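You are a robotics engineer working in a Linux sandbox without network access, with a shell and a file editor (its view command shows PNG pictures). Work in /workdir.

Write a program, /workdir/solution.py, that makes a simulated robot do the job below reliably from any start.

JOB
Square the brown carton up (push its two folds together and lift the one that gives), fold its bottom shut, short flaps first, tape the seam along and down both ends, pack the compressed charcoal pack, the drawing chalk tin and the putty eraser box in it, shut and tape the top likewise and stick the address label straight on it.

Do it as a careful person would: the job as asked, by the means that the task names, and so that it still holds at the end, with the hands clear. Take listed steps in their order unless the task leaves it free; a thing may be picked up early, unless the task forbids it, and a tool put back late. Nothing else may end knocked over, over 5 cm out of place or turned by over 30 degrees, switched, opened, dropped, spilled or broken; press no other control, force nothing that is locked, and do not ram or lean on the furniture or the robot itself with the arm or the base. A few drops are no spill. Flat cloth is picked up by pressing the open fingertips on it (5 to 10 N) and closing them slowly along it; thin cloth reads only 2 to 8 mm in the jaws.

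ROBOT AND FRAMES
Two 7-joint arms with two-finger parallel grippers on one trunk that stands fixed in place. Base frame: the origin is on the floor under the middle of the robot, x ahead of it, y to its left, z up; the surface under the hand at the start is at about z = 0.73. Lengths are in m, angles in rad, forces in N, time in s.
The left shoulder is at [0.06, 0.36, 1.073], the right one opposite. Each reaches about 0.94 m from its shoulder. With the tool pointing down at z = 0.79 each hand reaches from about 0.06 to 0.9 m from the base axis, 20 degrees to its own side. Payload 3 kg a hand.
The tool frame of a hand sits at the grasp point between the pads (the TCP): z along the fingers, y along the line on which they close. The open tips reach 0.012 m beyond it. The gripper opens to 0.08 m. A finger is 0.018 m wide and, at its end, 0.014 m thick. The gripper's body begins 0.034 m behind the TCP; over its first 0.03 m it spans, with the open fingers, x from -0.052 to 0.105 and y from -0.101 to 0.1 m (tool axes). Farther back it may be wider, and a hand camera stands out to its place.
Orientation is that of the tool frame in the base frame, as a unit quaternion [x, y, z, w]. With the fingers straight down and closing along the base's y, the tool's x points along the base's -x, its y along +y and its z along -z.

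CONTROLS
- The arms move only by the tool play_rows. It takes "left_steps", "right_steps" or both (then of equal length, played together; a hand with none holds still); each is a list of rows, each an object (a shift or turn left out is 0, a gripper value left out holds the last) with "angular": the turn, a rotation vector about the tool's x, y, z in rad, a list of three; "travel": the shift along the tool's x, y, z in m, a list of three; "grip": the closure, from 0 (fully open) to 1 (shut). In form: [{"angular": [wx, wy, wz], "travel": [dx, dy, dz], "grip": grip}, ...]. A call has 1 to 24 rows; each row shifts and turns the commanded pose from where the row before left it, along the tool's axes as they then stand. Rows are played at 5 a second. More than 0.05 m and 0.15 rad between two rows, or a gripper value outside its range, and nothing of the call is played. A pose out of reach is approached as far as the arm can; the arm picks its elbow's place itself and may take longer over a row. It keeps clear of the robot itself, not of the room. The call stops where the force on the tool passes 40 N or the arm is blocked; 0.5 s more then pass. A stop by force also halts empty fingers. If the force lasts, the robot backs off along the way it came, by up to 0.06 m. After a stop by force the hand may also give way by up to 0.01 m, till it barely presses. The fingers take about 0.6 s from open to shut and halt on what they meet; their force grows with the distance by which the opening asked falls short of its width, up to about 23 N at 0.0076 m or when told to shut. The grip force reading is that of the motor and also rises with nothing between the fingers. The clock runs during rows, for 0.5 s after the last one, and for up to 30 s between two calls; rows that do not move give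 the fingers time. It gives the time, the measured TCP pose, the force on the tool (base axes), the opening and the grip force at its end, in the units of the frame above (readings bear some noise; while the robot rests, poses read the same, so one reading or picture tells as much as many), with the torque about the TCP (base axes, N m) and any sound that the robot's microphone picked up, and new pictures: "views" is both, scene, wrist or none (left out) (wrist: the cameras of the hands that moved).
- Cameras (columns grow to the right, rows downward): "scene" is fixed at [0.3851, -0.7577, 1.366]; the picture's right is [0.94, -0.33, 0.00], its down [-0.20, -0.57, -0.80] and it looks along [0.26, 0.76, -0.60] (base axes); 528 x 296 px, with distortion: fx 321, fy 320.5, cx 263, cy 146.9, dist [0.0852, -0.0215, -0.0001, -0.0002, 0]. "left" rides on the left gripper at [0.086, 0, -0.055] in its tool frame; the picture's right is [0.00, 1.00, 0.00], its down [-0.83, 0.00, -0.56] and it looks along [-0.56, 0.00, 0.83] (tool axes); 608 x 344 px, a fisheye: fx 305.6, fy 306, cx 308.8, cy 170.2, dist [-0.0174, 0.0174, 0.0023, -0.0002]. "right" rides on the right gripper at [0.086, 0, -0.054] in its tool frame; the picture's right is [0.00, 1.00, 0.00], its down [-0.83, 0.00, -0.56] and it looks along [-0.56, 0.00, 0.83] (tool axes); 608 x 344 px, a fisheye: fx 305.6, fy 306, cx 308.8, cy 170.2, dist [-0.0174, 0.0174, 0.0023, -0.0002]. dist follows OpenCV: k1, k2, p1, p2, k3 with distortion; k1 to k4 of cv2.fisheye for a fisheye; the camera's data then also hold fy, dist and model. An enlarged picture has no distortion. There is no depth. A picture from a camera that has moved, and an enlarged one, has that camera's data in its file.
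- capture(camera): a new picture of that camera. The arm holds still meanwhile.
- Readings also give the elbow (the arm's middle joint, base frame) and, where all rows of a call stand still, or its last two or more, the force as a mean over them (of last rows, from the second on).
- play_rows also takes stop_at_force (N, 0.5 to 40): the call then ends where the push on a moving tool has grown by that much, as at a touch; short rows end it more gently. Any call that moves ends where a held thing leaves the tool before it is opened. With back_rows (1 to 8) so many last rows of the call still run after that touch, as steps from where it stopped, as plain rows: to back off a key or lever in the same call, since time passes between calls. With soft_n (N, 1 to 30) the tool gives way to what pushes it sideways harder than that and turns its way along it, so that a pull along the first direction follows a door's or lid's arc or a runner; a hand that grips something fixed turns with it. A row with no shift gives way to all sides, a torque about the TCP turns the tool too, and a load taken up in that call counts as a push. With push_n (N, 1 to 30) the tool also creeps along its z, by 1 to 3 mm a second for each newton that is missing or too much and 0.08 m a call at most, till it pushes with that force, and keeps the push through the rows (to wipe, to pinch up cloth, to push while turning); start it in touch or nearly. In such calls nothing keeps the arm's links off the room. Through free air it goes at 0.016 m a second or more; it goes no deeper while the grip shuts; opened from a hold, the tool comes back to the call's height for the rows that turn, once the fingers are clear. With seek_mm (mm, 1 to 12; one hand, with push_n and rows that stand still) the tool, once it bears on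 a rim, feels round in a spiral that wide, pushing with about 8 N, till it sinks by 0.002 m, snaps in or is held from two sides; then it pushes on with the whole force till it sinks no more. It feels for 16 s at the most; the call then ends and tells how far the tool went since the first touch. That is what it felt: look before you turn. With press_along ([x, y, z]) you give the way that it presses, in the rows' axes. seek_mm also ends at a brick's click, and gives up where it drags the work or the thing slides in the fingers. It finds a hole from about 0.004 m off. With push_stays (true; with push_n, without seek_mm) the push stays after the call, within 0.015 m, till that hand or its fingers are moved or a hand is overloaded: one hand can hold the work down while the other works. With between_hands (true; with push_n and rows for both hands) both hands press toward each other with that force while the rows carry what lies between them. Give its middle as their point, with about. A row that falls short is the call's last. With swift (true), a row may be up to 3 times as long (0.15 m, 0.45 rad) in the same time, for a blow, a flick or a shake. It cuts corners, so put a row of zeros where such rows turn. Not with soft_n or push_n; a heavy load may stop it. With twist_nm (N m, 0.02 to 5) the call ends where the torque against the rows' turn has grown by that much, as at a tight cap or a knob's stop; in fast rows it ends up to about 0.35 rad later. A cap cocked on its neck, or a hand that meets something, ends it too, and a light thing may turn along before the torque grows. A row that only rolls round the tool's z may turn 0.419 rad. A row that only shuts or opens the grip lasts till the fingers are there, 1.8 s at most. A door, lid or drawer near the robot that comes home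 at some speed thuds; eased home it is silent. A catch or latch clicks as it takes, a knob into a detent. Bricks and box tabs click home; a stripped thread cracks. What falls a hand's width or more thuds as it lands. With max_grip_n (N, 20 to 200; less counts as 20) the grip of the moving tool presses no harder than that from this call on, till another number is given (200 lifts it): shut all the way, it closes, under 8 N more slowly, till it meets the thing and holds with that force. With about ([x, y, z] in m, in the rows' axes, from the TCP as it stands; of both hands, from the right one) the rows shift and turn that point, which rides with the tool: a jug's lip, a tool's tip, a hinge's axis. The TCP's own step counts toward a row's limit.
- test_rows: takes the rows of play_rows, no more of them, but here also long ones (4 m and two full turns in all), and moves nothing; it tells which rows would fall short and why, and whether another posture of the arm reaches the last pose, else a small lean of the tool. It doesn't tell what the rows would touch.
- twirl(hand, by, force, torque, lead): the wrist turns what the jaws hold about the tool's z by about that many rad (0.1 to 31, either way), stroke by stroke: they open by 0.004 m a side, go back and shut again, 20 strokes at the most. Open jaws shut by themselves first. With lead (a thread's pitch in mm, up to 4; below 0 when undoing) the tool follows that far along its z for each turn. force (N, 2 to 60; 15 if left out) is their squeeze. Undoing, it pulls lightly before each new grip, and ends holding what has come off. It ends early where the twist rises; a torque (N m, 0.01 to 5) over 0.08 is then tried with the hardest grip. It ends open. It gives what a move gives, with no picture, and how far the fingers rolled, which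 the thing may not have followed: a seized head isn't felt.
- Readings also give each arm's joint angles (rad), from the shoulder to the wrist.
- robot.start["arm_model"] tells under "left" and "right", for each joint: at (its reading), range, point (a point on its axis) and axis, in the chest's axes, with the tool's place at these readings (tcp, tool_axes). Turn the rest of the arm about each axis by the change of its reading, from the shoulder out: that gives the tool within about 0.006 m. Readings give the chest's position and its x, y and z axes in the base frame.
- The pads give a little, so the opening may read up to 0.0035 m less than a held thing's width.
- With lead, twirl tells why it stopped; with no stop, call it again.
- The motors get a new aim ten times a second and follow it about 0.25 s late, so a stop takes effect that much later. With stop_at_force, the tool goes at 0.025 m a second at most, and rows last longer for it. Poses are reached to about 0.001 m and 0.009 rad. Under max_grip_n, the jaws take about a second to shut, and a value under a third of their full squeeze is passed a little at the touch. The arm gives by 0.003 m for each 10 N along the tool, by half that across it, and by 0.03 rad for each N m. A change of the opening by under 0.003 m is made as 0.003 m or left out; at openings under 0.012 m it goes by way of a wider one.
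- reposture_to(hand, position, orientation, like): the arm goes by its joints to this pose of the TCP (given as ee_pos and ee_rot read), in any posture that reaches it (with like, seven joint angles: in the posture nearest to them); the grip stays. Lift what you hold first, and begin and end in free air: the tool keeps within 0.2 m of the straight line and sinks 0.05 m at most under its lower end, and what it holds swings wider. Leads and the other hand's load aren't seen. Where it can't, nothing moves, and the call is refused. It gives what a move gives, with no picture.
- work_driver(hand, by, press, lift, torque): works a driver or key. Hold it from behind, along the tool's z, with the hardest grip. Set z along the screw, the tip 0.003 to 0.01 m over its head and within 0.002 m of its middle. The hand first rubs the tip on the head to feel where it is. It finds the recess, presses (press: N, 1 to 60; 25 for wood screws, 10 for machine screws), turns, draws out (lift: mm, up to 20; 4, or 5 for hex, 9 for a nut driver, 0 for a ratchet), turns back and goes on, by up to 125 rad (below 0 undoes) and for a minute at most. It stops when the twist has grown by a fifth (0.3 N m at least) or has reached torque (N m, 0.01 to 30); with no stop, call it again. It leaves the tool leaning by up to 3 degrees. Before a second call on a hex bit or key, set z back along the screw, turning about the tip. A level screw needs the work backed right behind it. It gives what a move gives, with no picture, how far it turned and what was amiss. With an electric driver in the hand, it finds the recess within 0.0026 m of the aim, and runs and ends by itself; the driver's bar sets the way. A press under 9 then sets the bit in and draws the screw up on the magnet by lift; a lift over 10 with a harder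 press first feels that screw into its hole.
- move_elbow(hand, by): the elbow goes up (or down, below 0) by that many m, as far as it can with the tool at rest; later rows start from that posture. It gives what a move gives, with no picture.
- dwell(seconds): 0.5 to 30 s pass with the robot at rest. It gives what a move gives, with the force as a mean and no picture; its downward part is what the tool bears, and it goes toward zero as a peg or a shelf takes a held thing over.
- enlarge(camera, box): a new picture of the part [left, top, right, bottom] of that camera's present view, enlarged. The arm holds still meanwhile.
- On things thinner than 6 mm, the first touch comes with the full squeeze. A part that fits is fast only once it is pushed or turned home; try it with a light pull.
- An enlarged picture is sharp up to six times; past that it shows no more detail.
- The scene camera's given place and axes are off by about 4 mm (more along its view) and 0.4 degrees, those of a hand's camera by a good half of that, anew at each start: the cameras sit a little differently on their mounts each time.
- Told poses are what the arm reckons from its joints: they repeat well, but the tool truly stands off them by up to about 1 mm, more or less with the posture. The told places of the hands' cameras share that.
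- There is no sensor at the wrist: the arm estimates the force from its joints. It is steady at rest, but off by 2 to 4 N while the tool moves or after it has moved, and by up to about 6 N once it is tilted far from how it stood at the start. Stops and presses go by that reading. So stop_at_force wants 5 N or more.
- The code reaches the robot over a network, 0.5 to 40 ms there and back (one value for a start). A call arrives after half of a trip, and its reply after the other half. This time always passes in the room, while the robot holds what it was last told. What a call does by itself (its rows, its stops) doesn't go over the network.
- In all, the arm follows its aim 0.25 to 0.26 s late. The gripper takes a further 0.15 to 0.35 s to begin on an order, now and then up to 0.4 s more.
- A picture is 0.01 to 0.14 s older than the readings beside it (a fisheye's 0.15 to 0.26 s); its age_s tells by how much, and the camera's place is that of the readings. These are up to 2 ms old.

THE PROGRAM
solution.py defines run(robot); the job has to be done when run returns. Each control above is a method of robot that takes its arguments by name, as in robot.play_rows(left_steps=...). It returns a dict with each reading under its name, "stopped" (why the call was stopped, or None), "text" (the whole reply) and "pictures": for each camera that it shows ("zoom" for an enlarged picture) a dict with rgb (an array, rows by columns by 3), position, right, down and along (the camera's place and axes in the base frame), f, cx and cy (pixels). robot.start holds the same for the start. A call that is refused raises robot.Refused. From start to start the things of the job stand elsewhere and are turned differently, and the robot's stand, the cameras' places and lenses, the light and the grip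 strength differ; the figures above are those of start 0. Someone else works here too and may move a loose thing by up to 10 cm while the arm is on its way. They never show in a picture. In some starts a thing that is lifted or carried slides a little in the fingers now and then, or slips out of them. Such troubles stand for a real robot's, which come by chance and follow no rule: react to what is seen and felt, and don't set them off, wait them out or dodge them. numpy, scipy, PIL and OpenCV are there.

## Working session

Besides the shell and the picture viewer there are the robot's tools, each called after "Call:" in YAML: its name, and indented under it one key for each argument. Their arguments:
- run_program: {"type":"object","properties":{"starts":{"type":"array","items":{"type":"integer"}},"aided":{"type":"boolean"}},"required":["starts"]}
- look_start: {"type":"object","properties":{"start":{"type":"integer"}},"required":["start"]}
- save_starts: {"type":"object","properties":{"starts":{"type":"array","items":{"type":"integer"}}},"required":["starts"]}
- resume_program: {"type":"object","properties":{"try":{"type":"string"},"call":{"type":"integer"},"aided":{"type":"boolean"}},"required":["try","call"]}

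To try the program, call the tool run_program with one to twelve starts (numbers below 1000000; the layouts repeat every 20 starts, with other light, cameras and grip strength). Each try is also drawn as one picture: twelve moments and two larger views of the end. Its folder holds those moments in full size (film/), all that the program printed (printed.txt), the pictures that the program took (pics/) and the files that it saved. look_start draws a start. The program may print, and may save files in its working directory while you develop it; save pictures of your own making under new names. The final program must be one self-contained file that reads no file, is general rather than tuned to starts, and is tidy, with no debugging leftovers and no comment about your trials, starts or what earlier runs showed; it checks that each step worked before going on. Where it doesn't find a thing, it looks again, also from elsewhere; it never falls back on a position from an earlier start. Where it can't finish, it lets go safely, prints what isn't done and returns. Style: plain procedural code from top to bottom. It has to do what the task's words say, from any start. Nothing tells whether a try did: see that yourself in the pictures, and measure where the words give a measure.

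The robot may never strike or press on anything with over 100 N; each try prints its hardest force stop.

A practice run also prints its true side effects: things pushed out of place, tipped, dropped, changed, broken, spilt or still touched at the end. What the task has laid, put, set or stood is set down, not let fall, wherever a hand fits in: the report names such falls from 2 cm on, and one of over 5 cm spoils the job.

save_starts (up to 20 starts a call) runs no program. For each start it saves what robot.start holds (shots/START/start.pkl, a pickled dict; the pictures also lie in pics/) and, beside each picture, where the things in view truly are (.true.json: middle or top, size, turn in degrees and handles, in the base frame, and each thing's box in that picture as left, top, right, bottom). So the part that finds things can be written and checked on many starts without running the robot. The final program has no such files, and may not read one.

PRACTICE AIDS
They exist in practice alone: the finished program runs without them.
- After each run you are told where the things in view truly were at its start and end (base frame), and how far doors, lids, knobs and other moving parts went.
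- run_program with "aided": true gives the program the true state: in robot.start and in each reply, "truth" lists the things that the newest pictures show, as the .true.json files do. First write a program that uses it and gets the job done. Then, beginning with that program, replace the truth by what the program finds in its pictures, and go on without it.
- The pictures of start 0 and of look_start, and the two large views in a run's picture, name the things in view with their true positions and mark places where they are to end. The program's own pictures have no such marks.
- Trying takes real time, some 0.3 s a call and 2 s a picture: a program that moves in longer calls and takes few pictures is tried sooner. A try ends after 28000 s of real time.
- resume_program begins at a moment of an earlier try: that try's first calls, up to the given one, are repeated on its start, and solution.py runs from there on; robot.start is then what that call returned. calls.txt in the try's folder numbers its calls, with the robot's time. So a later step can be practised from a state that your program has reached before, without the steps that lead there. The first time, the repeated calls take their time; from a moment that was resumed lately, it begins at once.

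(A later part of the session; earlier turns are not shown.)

```bash
cd /workdir && cat src/a_head.py src/b_shapes.py
```

```text
"""Makes up a carton, packs it, tapes it and labels it with two arms.

Poses are 4 x 4 matrices in the base frame. Lengths are in m, angles in degrees, forces in N.
A carton's frame lies in the middle of its four walls, x along the seam and z up.
"""
import re

import cv2
import numpy as np
from scipy.optimize import least_squares
from scipy.spatial.transform import Rotation

LEFT, RIGHT = "left", "right"
HANDS = (LEFT, RIGHT)
SIDE = {LEFT: 1, RIGHT: -1}
X, Y, Z = np.eye(3)
TABLE = 0.73
TIP = 0.012                    # the fingertips reach this far beyond the TCP
FINGER_HALF = 0.009
JAWS = 0.08
WRIST = 0.207                  # behind the TCP
ARM = 0.77                     # from the shoulder to the wrist, at the most
CAMERA = np.array([0.086, 0, -0.055])      # in the tool's frame
OVERHEAD = TABLE + 0.31        # a hand this high clears the carton on its open flaps

CARD = 0.0035
HALF_LENGTH, HALF_WIDTH = 0.11, 0.08       # inside
LONG_HINGE, SHORT_HINGE = 0.0455, 0.042    # above the middle of the walls
LONG_FLAP, SHORT_FLAP = 0.0815, 0.08
ON_FLAPS = LONG_HINGE + LONG_FLAP          # height of the middle while it stands on open flaps
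ON_BOTTOM = LONG_HINGE + CARD / 2
LID = LONG_HINGE + CARD
FLAT_HALF = HALF_LENGTH + HALF_WIDTH
FOLD_GAP = 0.05                # the jaws' opening while they square the carton up
ASKEW = -40                    # the carton's turn at which each hand reaches one short flap

ROLL_RADIUS, ROLL_HALF = 0.055, 0.023      # the tape gun's frame is in the middle of its roll, z toward the hub
ROLL_HEIGHT = 0.027            # while the gun lies on its side
HUB_RADIUS, ROLLER_RADIUS = 0.037, 0.012
ROLLER = np.array([0.105, -0.0602, 0.005])
HANDLE = np.array([-0.0775, -0.0257, 0.001])
HANDLE_BOX = ((-0.188, -0.0362, -0.012), (-0.06, -0.0162, 0.013))
GUN_RESTS = ((0, 0), (180, 0), (-90, -20), (-90, 10), (-90, 45), (-90, 180))     # tilt and pitch
TAPE_END = 0.046               # how far the tape runs down each end

BOARD = TABLE + 0.018
GOODS = {"charcoal pack": ("print", (0.13, 0.05, 0.024)),
         "chalk tin": ("teal", (0.095, 0.046, 0.022)),
         "eraser box": ("yellow", (0.066, 0.044, 0.034))}
LABEL_SIZE = (0.114, 0.076)
LABEL_TOP = TABLE + 0.075
LABEL_TAB = LABEL_SIZE[0] / 3  # the end that is held and bends up

STATE = {}


class Trouble(Exception):
    """A step did not go as it should."""


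class Slip(Trouble):
    """A held thing has moved in the jaws, or left them."""


# ---------------------------------------------------------------- geometry

def shift(x=0.0, y=0.0, z=0.0):
    pose = np.eye(4)
    pose[:3, 3] = x, y, z
    return pose


def turn(axis, degrees):
    pose = np.eye(4)
    pose[:3, :3] = Rotation.from_rotvec(np.radians(degrees) * axis).as_matrix()
    return pose


def placed(x, y, z, yaw):
    return shift(x, y, z) @ turn(Z, yaw)


def raised(pose, height):
    return shift(z=height) @ pose


def apply(pose, points):
    return np.asarray(points, float) @ pose[:3, :3].T + pose[:3, 3]


def yaw_of(pose):
    return np.degrees(np.arctan2(pose[1, 0], pose[0, 0]))


def wrap(degrees, period=360):
    return (degrees + period / 2) % period - period / 2


def sin(degrees):
    return np.sin(np.radians(degrees))


def cos(degrees):
    return np.cos(np.radians(degrees))


def rotation_between(a, b):
    return Rotation.from_matrix(a[:3, :3].T @ b[:3, :3]).as_rotvec()


def apart(a, b):
    """Distance and angle between two poses."""
    return np.linalg.norm(a[:3, 3] - b[:3, 3]), np.degrees(np.linalg.norm(rotation_between(a, b)))


def blend(a, b, share):
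    pose = a @ turn(rotation_between(a, b), np.degrees(share))
    pose[:3, 3] = a[:3, 3] + share * (b[:3, 3] - a[:3, 3])
    return pose


DOWN = turn(Y, 180)            # fingers down, the hand's camera toward -x
GUN_GRIP = shift(*HANDLE) @ DOWN
SHOULDER = {hand: np.array([0.06, SIDE[hand] * 0.36, 1.073]) for hand in HANDS}
REST = {LEFT: shift(0.48, 0.16, 1.1) @ DOWN, RIGHT: shift(0.48, -0.58, 1.1) @ DOWN}


def fingertip(point, attitude, along_x=0.0, along_y=0.0):
    """The tool pose that puts a spot of the fingertips' plane at a point."""
    return shift(*point) @ attitude @ DOWN @ shift(-along_x, -along_y, -TIP)


def overreach(hand, pose):
    """How much nearer to the shoulder a pose has to come to be within reach, as a level vector."""
    out = apply(pose, (0, 0, -WRIST)) - SHOULDER[hand]
    level = np.hypot(*out[:2])
    return max(0, level - np.sqrt(ARM ** 2 - out[2] ** 2)) / level * out * (1, 1, 0)


def within_reach(hand, pose):
    return shift(*-overreach(hand, pose)) @ pose


def lean_to_reach(x, y):
    """How far the right hand has to lean to get to a spot near the table."""
    return np.degrees(np.arcsin(min(0.75, np.linalg.norm(overreach(RIGHT, shift(x + 0.02, y, TABLE) @ DOWN)) / WRIST)))


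def lookout(point, heading, distance, dip):
    """The tool pose whose camera has a point in the part of its picture that the fingers leave free."""
    eye = placed(*point, heading) @ shift(-distance * cos(dip), 0, distance * sin(dip))
    return eye @ turn(Y, dip - 64) @ DOWN @ shift(*-CAMERA)


# ---------------------------------------------------------------- where the hands go on the carton

def near_fold_stop(corner, squeeze=0.0):
    """Both fingers against the flat carton's near fold, giving room as the wall over it rises."""
    room = max(0, 0.042 + (CARD - 0.058 * cos(corner)) / sin(corner))
    lean = np.interp(corner, (20, 40), (7, 0))
    return fingertip((squeeze - room, 0, 0.0012 + 2 * FINGER_HALF * sin(lean)), turn(Y, -lean), -FINGER_HALF)


def far_fold_lift(corner, squeeze=0.0, press=0.0, lean=25):
    """The far fold in the nook of one leaning finger; measured from the near fold, like near_fold_stop."""
    point = (2 * HALF_LENGTH + 2 * HALF_WIDTH * cos(corner) + 0.001 * sin(corner) - squeeze, 0,
             CARD + 2 * HALF_WIDTH * sin(corner) - 0.001 - press)
    return fingertip(point, turn(Y, np.interp(corner, (50, 90), (lean, 3))) @ turn(Z, 90), 0, -FOLD_GAP / 2)


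def fold_hold(hand, corner, squeeze=0.0, **lift):
    return near_fold_stop(corner, squeeze) if hand == LEFT else far_fold_lift(corner, squeeze, **lift)


def flap_pinch(side, outward):
    """Jaws on the edge of a long flap that leans outward by that angle."""
    hinge = shift(0, side * HALF_WIDTH, LONG_HINGE) @ turn(X, -side * outward)
    return hinge @ shift(0, side * CARD / 2, LONG_FLAP - 0.016) @ DOWN


def short_flap_push(hand, angle):
    """One finger of the open hand on the outside of a short flap that is folded in by that angle."""
    end = -SIDE[hand]
    hinge = shift(end * HALF_LENGTH, 0, SHORT_HINGE) @ turn(Y, -end * angle)
    point = apply(hinge, (end * 0.0115, 0, 0.05))
    return shift(*point) @ turn(Y, end * 25) @ turn(Z, 90) @ DOWN @ shift(0, -end * 0.047, -0.005)


def short_flap_pinch(hand):
    """Jaws astride an end of the carton, to squeeze its short flap toward the inside of the wall."""
    end = -SIDE[hand]
    return fingertip((end * (HALF_LENGTH + CARD), 0, 0), turn(Y, end * 25) @ turn(Z, 90), 0, -end * 0.0135)


def long_flap_push(hand, angle, reach):
    """Both fingers on the outside of a long flap that is folded in by that angle."""
    point = apply(shift(-HALF_WIDTH, 0, LONG_HINGE) @ turn(Y, angle), (-0.0145, 0, reach))
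    return turn(Z, -90 * SIDE[hand]) @ shift(*point) @ turn(Y, -35) @ DOWN @ shift(z=-0.003)


def long_flap_spread(hand, outward, reach=0.06):
    """Both fingers on the inside of a long flap that leans outward by that angle."""
    point = apply(shift(-HALF_WIDTH, 0, LONG_HINGE) @ turn(Y, -outward), (0, 0, reach))
    return turn(Z, -90 * SIDE[hand]) @ fingertip(point, turn(Y, -20), FINGER_HALF)


def seam_hold(height, along=-0.06):
    """A finger on each long flap, beside the seam."""
    return fingertip((along, 0, LID + height), turn(Y, -25), FINGER_HALF)


def side_hold(height):
    """Both fingers on the left long flap, out of the tape gun's way."""
    return turn(Z, -90) @ fingertip((-0.062, 0, LID + height), turn(Y, -35), FINGER_HALF)


def wall_press(hand, gap, roll, lean):
    """Fingertips end on against a long wall. At roll 0 the cameras hang down; lean lifts the wrists."""
    point = (-HALF_WIDTH - CARD - gap - FINGER_HALF * abs(sin(lean)), 0, 0)
    return turn(Y, roll) @ turn(Z, -90 * SIDE[hand]) @ fingertip(point, turn(Y, lean - 90))


def roller_at(along, height, lean):
    """The tape gun's frame with its roller over the seam and its handle leaning toward the robot."""
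    upright = np.eye(4)
    upright[:3, :3] = np.column_stack([-Z, X, -Y])
    return shift(along, 0, LID + height) @ turn(Y, -lean) @ upright @ shift(*-ROLLER)


def label_hold(crease, pitch):
    """Jaws on the label's tab, pitched down along the label; crease is the frame where the tab ends."""
    return crease @ turn(Y, pitch - 90) @ turn(Z, -90) @ DOWN @ shift(z=-0.02 - TIP)


# ---------------------------------------------------------------- shapes, as arrays of four-cornered faces

BLOCK_FACES = np.array([[[int(bit) for bit in f"{corner:03b}"] for corner in face] for face in
                        ((0, 1, 3, 2), (4, 5, 7, 6), (0, 1, 5, 4), (2, 3, 7, 6), (0, 2, 6, 4), (1, 3, 7, 5))])


def block(pose, low, high):
    return apply(pose, np.where(BLOCK_FACES, high, low))


def carton_shape(corner=90, upper=(0, 0, 0, 0), lower=0):
    """corner is the angle between the walls; upper, how far the left, right, far and near flaps are folded in."""
    x, y = HALF_WIDTH * cos(corner), HALF_WIDTH * sin(corner)
    walls = ((placed(x, y, 0, 0), HALF_LENGTH, LONG_HINGE, LONG_FLAP),
             (placed(-x, -y, 0, 180), HALF_LENGTH, LONG_HINGE, LONG_FLAP),
             (placed(HALF_LENGTH, 0, 0, corner - 180), HALF_WIDTH, SHORT_HINGE, SHORT_FLAP),
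             (placed(-HALF_LENGTH, 0, 0, corner), HALF_WIDTH, SHORT_HINGE, SHORT_FLAP))
    faces = []
    for (wall, half, hinge, flap), fold in zip(walls, upper):
        faces.append(block(wall, (-half, 0, -hinge), (half, CARD, hinge)))
        for end, angle in ((wall, fold), (wall @ turn(Y, 180), lower)):
            faces.append(block(end @ shift(z=hinge) @ turn(X, angle), (0.002 - half, 0, 0), (half - 0.002, CARD, flap)))
    return np.concatenate(faces)


def lying_frame(x, y, yaw, corner):
    """The carton's frame when it lies on the long wall whose middle is at x, y."""
    return placed(x, y, TABLE + CARD, yaw) @ turn(X, 90) @ shift(HALF_WIDTH * cos(corner), HALF_WIDTH * sin(corner))


def lying_shape(x, y, yaw, corner):
    return apply(lying_frame(x, y, yaw, corner), carton_shape(corner))


def flat_shape(x, y, yaw, corner=2):
    """The flat carton, with the middle between its two folds at x, y."""
    return lying_shape(x - HALF_WIDTH * cos(yaw), y - HALF_WIDTH * sin(yaw), yaw, corner)


def standing_shape(x, y, yaw, corner, *upper):
    return apply(placed(x, y, TABLE + ON_FLAPS, yaw), carton_shape(corner, upper))


def upright_shape(x, y, yaw, corner, *upper):
    return apply(placed(x, y, TABLE + ON_BOTTOM, yaw), carton_shape(corner, upper, 90))


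def drum(middle, radius, half, sides):
    rim = np.array([(radius * cos(angle), radius * sin(angle), 0) for angle in np.linspace(0, 360, sides + 1)])
    mantle = [(a - half * Z, b - half * Z, b + half * Z, a + half * Z) for a, b in zip(rim, rim[1:])]
    ends = [np.vstack([0 * Z, rim[i:i + 3]]) + end * half * Z for i in range(0, sides, 2) for end in (-1, 1)]
    return np.concatenate([mantle, ends]) + middle


def gun_frame(x, y, yaw, tilt=0, pitch=0):
    """tilt turns the tape gun off its side, and pitch turns it about the axis of its roll."""
    height = ROLL_RADIUS * abs(sin(tilt)) + ROLL_HEIGHT * abs(cos(tilt))
    return placed(x, y, TABLE + height, yaw) @ turn(X, tilt) @ turn(Z, pitch)


GUN_RED = np.concatenate([block(shift(), *HANDLE_BOX), drum(ROLL_HALF * Z, HUB_RADIUS, 0.001, 18)])
GUN_PLATE = np.array([(x, y, -ROLL_HEIGHT) for x, y in ((-0.075, 0.013), (0.026, 0.015), (0.06, -0.053), (-0.075, -0.044),
                                                       (0.109, -0.058), (0.103, -0.063))])[[[0, 1, 2, 3], [1, 4, 5, 2]]]
GUN_WHOLE = np.concatenate([block(shift(), *HANDLE_BOX), drum(0, ROLL_RADIUS, ROLL_HALF, 18), GUN_PLATE,
                            drum(ROLLER * (1, 1, 0), ROLLER_RADIUS, ROLL_HALF, 6),
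                            block(placed(0.042, 0.036, 0, -50), (0, 0, -ROLL_HALF), (0.112, 0.0005, ROLL_HALF))])


def gun_shape(x, y, yaw):
    """The handle and the hub of the tape gun, as it lies on its side."""
    return apply(gun_frame(x, y, yaw), GUN_RED)


def fallen_gun_shape(*numbers):
    return apply(gun_frame(*numbers), GUN_WHOLE)


def sheet_shape(length, width, height):
    """The shape of a level rectangle, by its x, y and yaw."""
    corners = [[(x * length / 2, y * width / 2, 0) for x, y in ((-1, -1), (1, -1), (1, 1), (-1, 1))]]
    return lambda x, y, yaw: apply(placed(x, y, height, yaw), corners)


def goods_shape(name, foot):
    """The coloured part of a thing whose underside is at that height, by its x, y and yaw."""
    colour, (length, width, height) = GOODS[name]
    if colour == "print":
        return sheet_shape(length - 0.006, width - 0.006, foot + height)
    half = np.array([length / 2 - 0.001, width / 2 - 0.001])
    return lambda x, y, yaw: block(placed(x, y, foot, yaw), (*-half, 0), (*half, height - 0.001))
```

```bash
cd /workdir && cat src/c_robot.py src/d_vision.py
```

```text
# ---------------------------------------------------------------- moving

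def call(control, **arguments):
    reply = getattr(STATE["robot"], control)(**arguments)
    STATE["readings"].update(reply)
    return reply


def reading(hand, name):
    return STATE["readings"][f"{hand}_{name}"]


def force(hand):
    return np.array(reading(hand, "contact_force"))


def tool(hand):
    pose = shift(*reading(hand, "ee_pos"))
    pose[:3, :3] = Rotation.from_quat(reading(hand, "ee_rot")).as_matrix()
    return pose


def aim(hand):
    return STATE["aim"][hand]


def play(paths, speed=0.22, spin=40, gap=None, touch=None):
    """Takes the hands through their poses in step. With touch, tells whether a push of that force ended the move."""
    hands = list(paths)
    track = [[aim(hand) for hand in hands]]
    for goals in zip(*paths.values()):
        legs = list(zip(track[-1], goals))
        seconds = max(np.max(np.divide(apart(*leg), (speed, spin))) for leg in legs)
        count = max(1, int(np.ceil(5 * seconds - 1e-6)))
        track += [[blend(*leg, (row + 1) / count) for leg in legs] for row in range(count)]

    for first in range(1, len(track), 24):
        arguments = {"stop_at_force": touch} if touch else {}
        for index, hand in enumerate(hands):
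            poses = [row[index] for row in track[first - 1:first + 24]]
            arguments[f"{hand}_steps"] = [
                {"travel": (np.linalg.inv(a) @ b)[:3, 3].tolist(), "angular": rotation_between(a, b).tolist(),
                 **({} if gap is None else {"grip": 1 - gap / JAWS})} for a, b in zip(poses, poses[1:])]
            STATE["aim"][hand] = poses[-1]
        reply = call("play_rows", **arguments)
        STATE["heard"] += reply["text"]
        short = "out of reach" in reply["text"] or any(apart(tool(hand), aim(hand))[0] > 0.025 for hand in hands)
        if reply["stopped"] or short:
            STATE["aim"].update({hand: tool(hand) for hand in hands})
        if gap is None:
            check_holds(hands, "left the tool" in reply["text"], reply["stopped"] and not touch)
        if "left the tool" in reply["text"] and reply["stopped"]:      # a flap has yielded to the jaws
            rest_of_track = track[first - 1 + int(re.search(r"in row (\d+)", reply["stopped"]).group(1)):]
            return play(dict(zip(hands, zip(*rest_of_track))), speed, spin, gap, touch)
        if touch and reply["stopped"]:
            return True
        expect(not reply["stopped"] and not short, reply["stopped"] or "a pose is out of reach")
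    return False


def check_holds(hands, told_of_loss, halted):
    """What a hand has lost is to be looked for under it. Halted fingers have to be shut again to tell."""
    for hand in hands:
        name = STATE["held"][hand]
        if name and halted:
            set_jaws(hand, 0)
        if name and (told_of_loss or reading(hand, "opening") < STATE["width"][hand] / 2 - 0.001):
            STATE["held"][hand] = None
            STATE["foot"].pop(name, None)
            STATE[name] = (*tool(hand)[:2, 3], STATE[name][2])
            raise Slip(f"the {name} slipped out of the jaws")


def move(hand, *poses, **options):
    return play({hand: poses}, **options)


def both(pose_of, rows, **options):
    """Moves both hands through pose_of(hand, *row)."""
    return play({hand: [pose_of(hand, *row) for row in rows] for hand in HANDS}, **options)


def set_jaws(hand, gap):
    move(hand, aim(hand), gap=gap)
    return reading(hand, "opening")


def seize(hand, name, least, most):
    """Shuts the jaws. Tells whether they hold something of the right width."""
    STATE["held"][hand], STATE["width"][hand] = name, 0
    STATE["width"][hand] = set_jaws(hand, 0)
    STATE["held"][hand] = name if least <= STATE["width"][hand] <= most else None
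    return bool(STATE["held"][hand])


def release(hand, gap):
    STATE["held"][hand] = None
    set_jaws(hand, gap)


def lean_and_heading(pose):
    """Splits a hand's attitude, so that its wrist can be led round the side on which it turns freely."""
    axis = np.cross(-Z, pose[:3, 2])
    size = np.linalg.norm(axis) + 1e-9
    lean = axis / size * np.degrees(np.arctan2(size, -pose[2, 2]))
    return lean, yaw_of(turn(lean, -1) @ pose @ DOWN)


def posture(hand, pose):
    """Joint angles for a pose, with the upper arm untwisted and the elbow not out to the left."""
    model = STATE["arm model"][hand]
    home = shift(*model["tcp"])
    home[:3, :3] = np.transpose(model["tool_axes"])

    def misses(joints):
        links = [shift(*STATE["readings"]["chest position"])]
        for point, axis, change in zip(np.array(model["point"]), np.array(model["axis"]), np.degrees(joints - model["at"])):
            links.append(links[-1] @ shift(*point) @ turn(axis, change) @ shift(*-point))
        reached, elbow = links[7] @ home, apply(links[3], model["point"][3])
        return np.r_[(reached - pose)[:3, 3], 0.3 * rotation_between(reached, pose), 0.01 * joints[2], 0.3 * max(0, elbow[1] - 0.35)]

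    return least_squares(misses, model["at"], bounds=np.transpose(model["range"])).x


def overhead(hand, pose):
    return within_reach(hand, raised(pose, max(0, OVERHEAD + 0.02 - pose[2, 3])))


def straighten(hand, goal):
    """Keeps the elbow clear of the room: untwists the upper arm, and goes by the joints where the left arm folds up."""
    folds_up = hand == LEFT and np.linalg.norm(apply(goal, (0, 0, -WRIST)) - SHOULDER[hand]) < 0.56
    if not folds_up and abs(reading(hand, "joint angles")[2]) < 0.45:
        return
    if aim(hand)[2, 3] < OVERHEAD:
        move(hand, overhead(hand, aim(hand)))
    pose = overhead(hand, goal) if folds_up else tool(hand)
    try:
        reply = call("reposture_to", hand=hand, position=pose[:3, 3].tolist(), like=posture(hand, pose).tolist(),
                     orientation=Rotation.from_matrix(pose[:3, :3]).as_quat().tolist())
    except STATE["robot"].Refused:
        return
    STATE["aim"][hand] = tool(hand)
    expect(not reply["stopped"], reply["stopped"])


def travel(goals, height=OVERHEAD, gap=None):
    """Takes each hand up to a height, over to its goal and down to it, and lets it settle there."""
    paths = {}
    for hand, goal in goals.items():
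        if height >= OVERHEAD and not STATE["held"][hand]:
            straighten(hand, goal)
        ends = [np.r_[pose[:2, 3], max(pose[2, 3], height), np.r_[lean_and_heading(pose)]] for pose in (aim(hand), goal)]
        paths[hand] = [within_reach(hand, shift(*spot[:3]) @ turn(spot[3:6], 1) @ turn(Z, spot[6]) @ DOWN)
                       for spot in np.linspace(*ends, 4)] + [goal] * 3
    play(paths, gap=gap)
    STATE["aim"].update({hand: tool(hand) for hand in goals})


def rest(*hands):
    goals = {hand: REST[hand] for hand in hands if apart(aim(hand), REST[hand])[0] > 0.01}
    if goals:
        travel(goals)


def expect(condition, complaint, kind=Trouble):
    if not condition:
        raise kind(complaint)


# ---------------------------------------------------------------- seeing

SURE, LIKELY = 0.8, 0.55       # shares of an outline that match


def ramp(values, zero, one):
    return np.clip((values - zero) / (one - zero), 0, 1)


def disc(size):
    return cv2.getStructuringElement(cv2.MORPH_ELLIPSE, (size, size))


def project(view, points):
    """Fisheye pixels of points in the base frame."""
    x, y, z = np.moveaxis(apply(np.linalg.inv(view["camera"]), points), -1, 0)
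    radius = np.hypot(x, y) + 1e-9
    angle = np.arctan2(radius, z)
    scale = angle * np.polyval([*view["dist"][3::-1], 1], angle ** 2) / radius
    return np.stack([view["cx"] + view["f"] * x * scale, view["cy"] + view["fy"] * y * scale], axis=-1)


def table_colour(hand, logs):
    """The table's colour in a picture: at first that of the greenest large part, later that of what looks alike."""
    if hand not in STATE["green"]:
        green = cv2.blur(2 * logs[..., 1] - logs[..., 0] - logs[..., 2], (9, 9))
        STATE["green"][hand] = np.median(logs[np.abs(green - np.percentile(green, 90)) < 0.06], axis=0)
    off = logs - STATE["green"][hand]
    alike = (np.ptp(off, axis=2) < 0.12) & (off[..., 1] > -1)
    if alike.mean() > 0.08:
        STATE["green"][hand] = np.median(logs[alike], axis=0)
    return STATE["green"][hand]


def make_view(hand, picture, tool, opening):
    """A picture with its camera's pose, its colours balanced on the green table, and the fingers blanked out."""
    view = {key: picture[key] for key in ("f", "fy", "cx", "cy", "dist")}
    told = np.eye(4)
    told[:3] = np.column_stack([picture[key] for key in ("right", "down", "along", "position")])
    told[:3, :3] = Rotation.from_matrix(told[:3, :3]).as_matrix()
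    view.update(hand=hand, told=told, camera=told @ STATE["mount"][hand])

    logs = np.log(cv2.GaussianBlur(np.asarray(picture["rgb"], np.float32), (0, 0), 0.6) + 3)
    logs = logs - table_colour(hand, logs)
    view.update(red=logs[..., 0] - logs[..., 1] - 0.21, blue=logs[..., 2] - logs[..., 1] - 0.14,
                light=logs.mean(axis=2), hidden=np.zeros(logs.shape[:2], np.uint8))

    for side in (-1, 1):
        finger = [(x, side * (opening / 2 + y), z) for x in (-0.014, 0.014)
                  for y, z in ((-0.002, 0.015), (0.018, 0.015), (-0.002, -0.034), (0.042, -0.034))]
        cv2.fillConvexPoly(view["hidden"], cv2.convexHull(project(view, apply(tool, finger)).astype(np.int32)), 1)
    return view


def colour_map(view, colour):
    """How well each pixel fits a colour, from 0 to 1; not a number where the fingers hide the view."""
    red, blue, light = view["red"], view["blue"], view["light"]
    yellow = np.minimum(ramp(blue, -0.35, -0.75), ramp(red + 0.3 * blue, 0.06, -0.02))
    if colour in ("light", "blue"):
        fits = view[colour]
    elif colour == "brown":
        fits = np.minimum(ramp(red, -0.15, 0.13), ramp(blue, -0.1, -0.22)) * (1 - yellow)
    elif colour == "green":
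        fits = ramp(np.hypot(red + 0.21, blue + 0.14), 0.18, 0.1)
    elif colour == "red":
        fits = np.minimum(ramp(red, 0.3, 0.8), ramp(red + blue, -0.1, 0.5))
    elif colour == "gun":
        bright = np.fmax(ramp(red - blue, 0.6, 0.9), colour_map(view, "red"))
        steel = ramp(np.hypot(cv2.blur(red, (3, 3)), cv2.blur(blue, (3, 3))), 0.17, 0.12) * ramp(light, 0.45, 0.3)
        fits = np.maximum(bright, cv2.erode(steel, disc(3)) * cv2.dilate(bright, disc(61)))
    elif colour == "yellow":
        fits = yellow * ramp(red, -0.12, 0)
    elif colour == "teal":
        fits = ramp(red, -0.28, -0.5) * ramp(light, -2.1, -1.7)
    elif colour == "print":
        ground = cv2.morphologyEx(light, cv2.MORPH_OPEN, disc(9))
        tint = cv2.dilate(np.hypot(*(cv2.blur(hue, (5, 5)) for hue in (red, blue))), disc(3))
        fits = ramp(np.exp(light) - np.exp(ground), 0.08, 0.2) * ramp(ground, 0.1, -0.1) * ramp(tint, 0.22, 0.16)
    else:
        fits = ramp(light, 0.15, 0.55) * ramp(np.hypot(red, blue), 0.26, 0.1)
    if colour in ("yellow", "teal", "print", "white", "gun"):
        fits = cv2.morphologyEx(fits, cv2.MORPH_CLOSE, disc({"print": 21, "gun": 15}.get(colour, 9)))
    return np.where(view["hidden"], np.nan, fits).astype(np.float32)


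def sample(view, colour, points):
    """The colour's fit at a table of points in the base frame; not a number where they are out of sight."""
    if ("map", colour) not in view:
        view["map", colour] = colour_map(view, colour)
    pixels = project(view, points).astype(np.float32)
    return cv2.remap(view["map", colour], pixels[..., 0], pixels[..., 1], cv2.INTER_LINEAR, borderValue=np.nan)


def on_edges(faces, edge, share):
    starts, ends = faces.reshape(-1, 3), np.roll(faces, -1, axis=1).reshape(-1, 3)
    return starts[edge] + share[:, None] * (ends - starts)[edge]


def outline(faces, view):
    """Spots on a shape's outline in a view: each one's edge, its share along that edge, and the way outward."""
    eye = view["camera"][:3, 3]
    runs = (np.roll(faces, -1, axis=1) - faces).reshape(-1, 3)
    counts = np.round(np.linalg.norm(runs, axis=1) / 0.008).astype(int)
    edge = np.repeat(np.arange(len(runs)), counts)
    share = np.concatenate([(np.arange(count) + 0.5) / max(count, 1) for count in counts])
    rays = on_edges(faces, edge, share) - eye
    across = np.cross(runs[edge], rays)
    across /= np.linalg.norm(across, axis=1, keepdims=True)
    fences = np.cross(faces - eye, runs.reshape(faces.shape)).reshape(-1, 3)

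    def covered(step):
        sides = ((rays + step * across) @ fences.T > 0).reshape(len(rays), -1, 4).sum(axis=2)
        return (sides % 4 == 0).any(axis=1)

    ahead, behind = covered(0.0003) | covered(0.005), covered(-0.0003) | covered(-0.005)
    keep = ahead != behind
    return edge[keep], share[keep], np.where(ahead[:, None], -across, across)[keep]


def edge_targets(faces, view, colour, span):
    """Where the colour ends near each visible spot of the outline, as (edge, share, way outward, point, offset)."""
    edge, share, outward = outline(faces, view)
    points = on_edges(faces, edge, share)
    offsets = np.arange(-span - 0.004, span + 0.00401, 0.00025)
    profiles = sample(view, colour, points[:, None] + offsets[:, None] * outward[:, None])
    seen = ~np.isnan(profiles[:, np.abs(offsets) < 0.004]).any(axis=1)
    kernel = np.sign(np.arange(16, -17, -1)) * np.hanning(35)[1:-1]
    drops = np.lib.stride_tricks.sliding_window_view(profiles, 33, axis=1) @ kernel / kernel[:16].sum()
    drops = np.nan_to_num(drops) * (1 - 0.3 * np.abs(offsets[16:-16]) / span)
    found = seen & (drops.max(axis=1) > 0.2)
    offset = offsets[16:-16][drops.argmax(axis=1)]
    targets = points + offset[:, None] * outward
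    match = (found & (np.abs(offset) < 0.003)).sum() / max(seen.sum(), 0.4 * len(seen), 1)
    return edge[found], share[found], outward[found], targets[found], match


def mount_error(numbers):
    return shift(*numbers[:3]) @ turn(numbers[3:], 1)


def fit(views, colour, shape, guess, spread, mounts=False):
    """Adjusts a shape's numbers till its outline lies on the colour's edges. Gives them, and the share that matches.

    With mounts, six more numbers for each hand tell how its camera sits off the told place.
    """
    count = len(guess)
    guess = np.r_[guess, np.zeros(12 * mounts)]
    spread = np.r_[spread, np.tile(np.repeat((0.001, 0.1), 3), 2 * mounts)]

    def faces_in_views(steps):
        numbers = guess + steps * spread
        faces = shape(*numbers[:count])
        if not mounts:
            return [faces] * len(views)
        errors = dict(zip(HANDS, numbers[count:].reshape(2, 6)))
        return [apply(view["camera"] @ np.linalg.inv(view["told"] @ mount_error(errors[view["hand"]])), faces)
                for view in views]

    def misses(steps):
        return np.concatenate([steps] + [1000 * np.sum((on_edges(faces, edge, share) - points) * outward, axis=1)
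                                         for faces, (edge, share, outward, points, _) in zip(faces_in_views(steps), targets)])

    best = np.zeros(len(guess))
    for span in (0.02, 0.012, 0.006, 0.004):
        targets = [edge_targets(faces, view, colour, span) for faces, view in zip(faces_in_views(best), views)]
        best = least_squares(misses, best, loss="cauchy", f_scale=200 * span, max_nfev=8).x
    match = np.mean([edge_targets(faces, view, colour, 0.006)[-1] for faces, view in zip(faces_in_views(best), views)])
    return guess + best * spread, match


def search(views, colour, shape, guess, reach, yaws, step):
    """The x, y and yaw on a grid round the guess at which the shape best fits the colour."""
    line = np.arange(-np.ceil(reach / step), np.ceil(reach / step) + 1) * step
    moves = np.array([(x, y, 0) for x in line for y in line if np.hypot(x, y) < reach + step])
    best = (-np.inf, guess)
    for yaw in yaws:
        faces = shape(*guess[:2], guess[2] + yaw, *guess[3:])
        scores = np.zeros(len(moves))
        for view in views:
            edge, share, outward = outline(faces, view)
            pick = np.linspace(0, len(edge) - 1, 60).astype(int)
            points = on_edges(faces, edge[pick], share[pick]) + moves[:, None]
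            for side in (-1, 1):
                fits = sample(view, colour, points + side * step * outward[pick])
                scores -= side * np.nan_to_num(fits - 0.5).mean(axis=1)
        if scores.max() > best[0]:
            x, y, _ = moves[scores.argmax()]
            best = (scores.max(), (guess[0] + x, guess[1] + y, guess[2] + yaw, *guess[3:]))
    return best[1]


def pictures(hands):
    return [make_view(hand, call("capture", camera=hand)["pictures"][hand], tool(hand), reading(hand, "opening"))
            for hand in hands]


def look_at(point, hands, heading, distance, dip):
    """Pictures of a point, each hand looking from its own side."""
    travel({hand: within_reach(hand, lookout(point, -SIDE[hand] * heading, distance, dip)) for hand in hands})
    return pictures(hands)


def spot(views, colour, shape, guess, spread, reach=0.13, yaws=range(-30, 31, 10), step=0.012):
    """Fits a shape at the guess, and searches round it where that is no good."""
    numbers, match = fit(views, colour, shape, guess, spread)
    if match > SURE:
        return numbers, match
    searched = fit(views, colour, shape, search(views, colour, shape, guess, reach, yaws, step), spread)
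    return searched if searched[1] > match else (numbers, match)


def find_carton(height, *forms):
    """Looks at the carton with both hands' cameras, from further sides if need be.

    A form is a shape, a guess at its angles and their spread. Gives the shape that fits best, and its numbers.
    """
    for heading, distance, reach, swing in ((45, 0.45, 0.13, 30), (65, 0.5, 0.2, 90), (55, 0.42, 0.3, 90)):
        STATE["views"] = look_at((*STATE["carton"][:2], TABLE + height), HANDS, heading, distance, 46)
        fits = [spot(STATE["views"], "brown", shape, (*STATE["carton"], *angles), (0.03, 0.03, 10, *spread),
                     reach, range(-swing, swing + 1, 10)) for shape, angles, spread in forms]
        best = np.argmax([match for _, match in fits])
        numbers, match = fits[best]
        if match > LIKELY:
            STATE["carton"] = numbers[:3]
            return forms[best][0], numbers
    raise Trouble("the carton is not seen as it should be")


def find_small(hand, name, colour, shape, reach=0.13):
    """Looks for a thing with one hand's camera, from further sides if need be."""
    x, y, _ = STATE[name]
    for heading, distance, wider in ((0, 0.36, 0), (50, 0.4, 0.05), (-40, 0.5, 0.2)):
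        views = look_at((x, y, TABLE + 0.03), [hand], heading, distance, 64)
        numbers, match = spot(views, colour, shape, STATE[name], (0.03, 0.03, 20), reach + wider, range(-180, 180, 15), 0.01)
        if match > LIKELY:
            STATE[name] = numbers
            return views
    raise Trouble(f"the {name} is not to be seen")


def fit_fallen_gun(views, rest, reach):
    """A pose of the tape gun near one of its rests, and how well it matches; not at all if its handle is not red."""
    numbers, match = spot(views, "gun", fallen_gun_shape, (*STATE["tape gun"], *rest), (0.03, 0.03, 20, 3, 15),
                          reach, range(-180, 180, 15))
    handle = apply(gun_frame(*numbers), [[HANDLE - back * X for back in np.arange(0.01, 0.1, 0.005)]])
    return numbers, match * (np.mean(np.fmax.reduce([sample(view, "red", handle) for view in views]) > 0.5) > 0.6)


def find_gun():
    """The tape gun's x, y, yaw, tilt and pitch, however it has come to rest."""
    views = []
    for heading, distance, reach in ((20, 0.4, 0.15), (70, 0.42, 0.25), (0, 0.5, 0.3), (50, 0.55, 0.4)):
        views = views[-1:] + look_at((*STATE["tape gun"][:2], TABLE + 0.03), [RIGHT], heading, distance, 60)
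        numbers, match = spot(views[-1:], "red", gun_shape, STATE["tape gun"], (0.03, 0.03, 20), reach, range(-180, 180, 15))
        if match > SURE:
            STATE["tape gun"] = numbers
            return (*numbers, 0, 0)
        if len(views) > 1:
            (x, y, yaw, tilt, pitch), match = max((fit_fallen_gun(views, rest, reach) for rest in GUN_RESTS), key=lambda found: found[1])
            if match > 0.2:
                STATE["tape gun"] = (x, y, wrap(yaw + pitch * round(cos(tilt))))
            if match > 0.4:
                return (*STATE["tape gun"], tilt, pitch * abs(round(sin(tilt))))
    raise Trouble("the tape gun is not to be seen")


def hover_over(hand, name, colour, shape, hover_of, gap):
    """Brings a hand close to a thing, till a look from there shows the thing where the hand expects it."""
    for _ in range(4):
        travel({hand: hover_of(*STATE[name])}, TABLE + 0.2, gap)
        numbers, match = spot(pictures([hand]), colour, shape, STATE[name], (0.03, 0.03, 20), step=0.008)
        if match <= LIKELY:
            find_small(hand, name, colour, shape)
            continue
        distance, angle = apart(hover_of(*numbers), hover_of(*STATE[name]))
        STATE[name] = numbers
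        if distance < 0.012 and angle < 6:
            return numbers
    raise Trouble(f"the {name} is not seen clearly enough")
```

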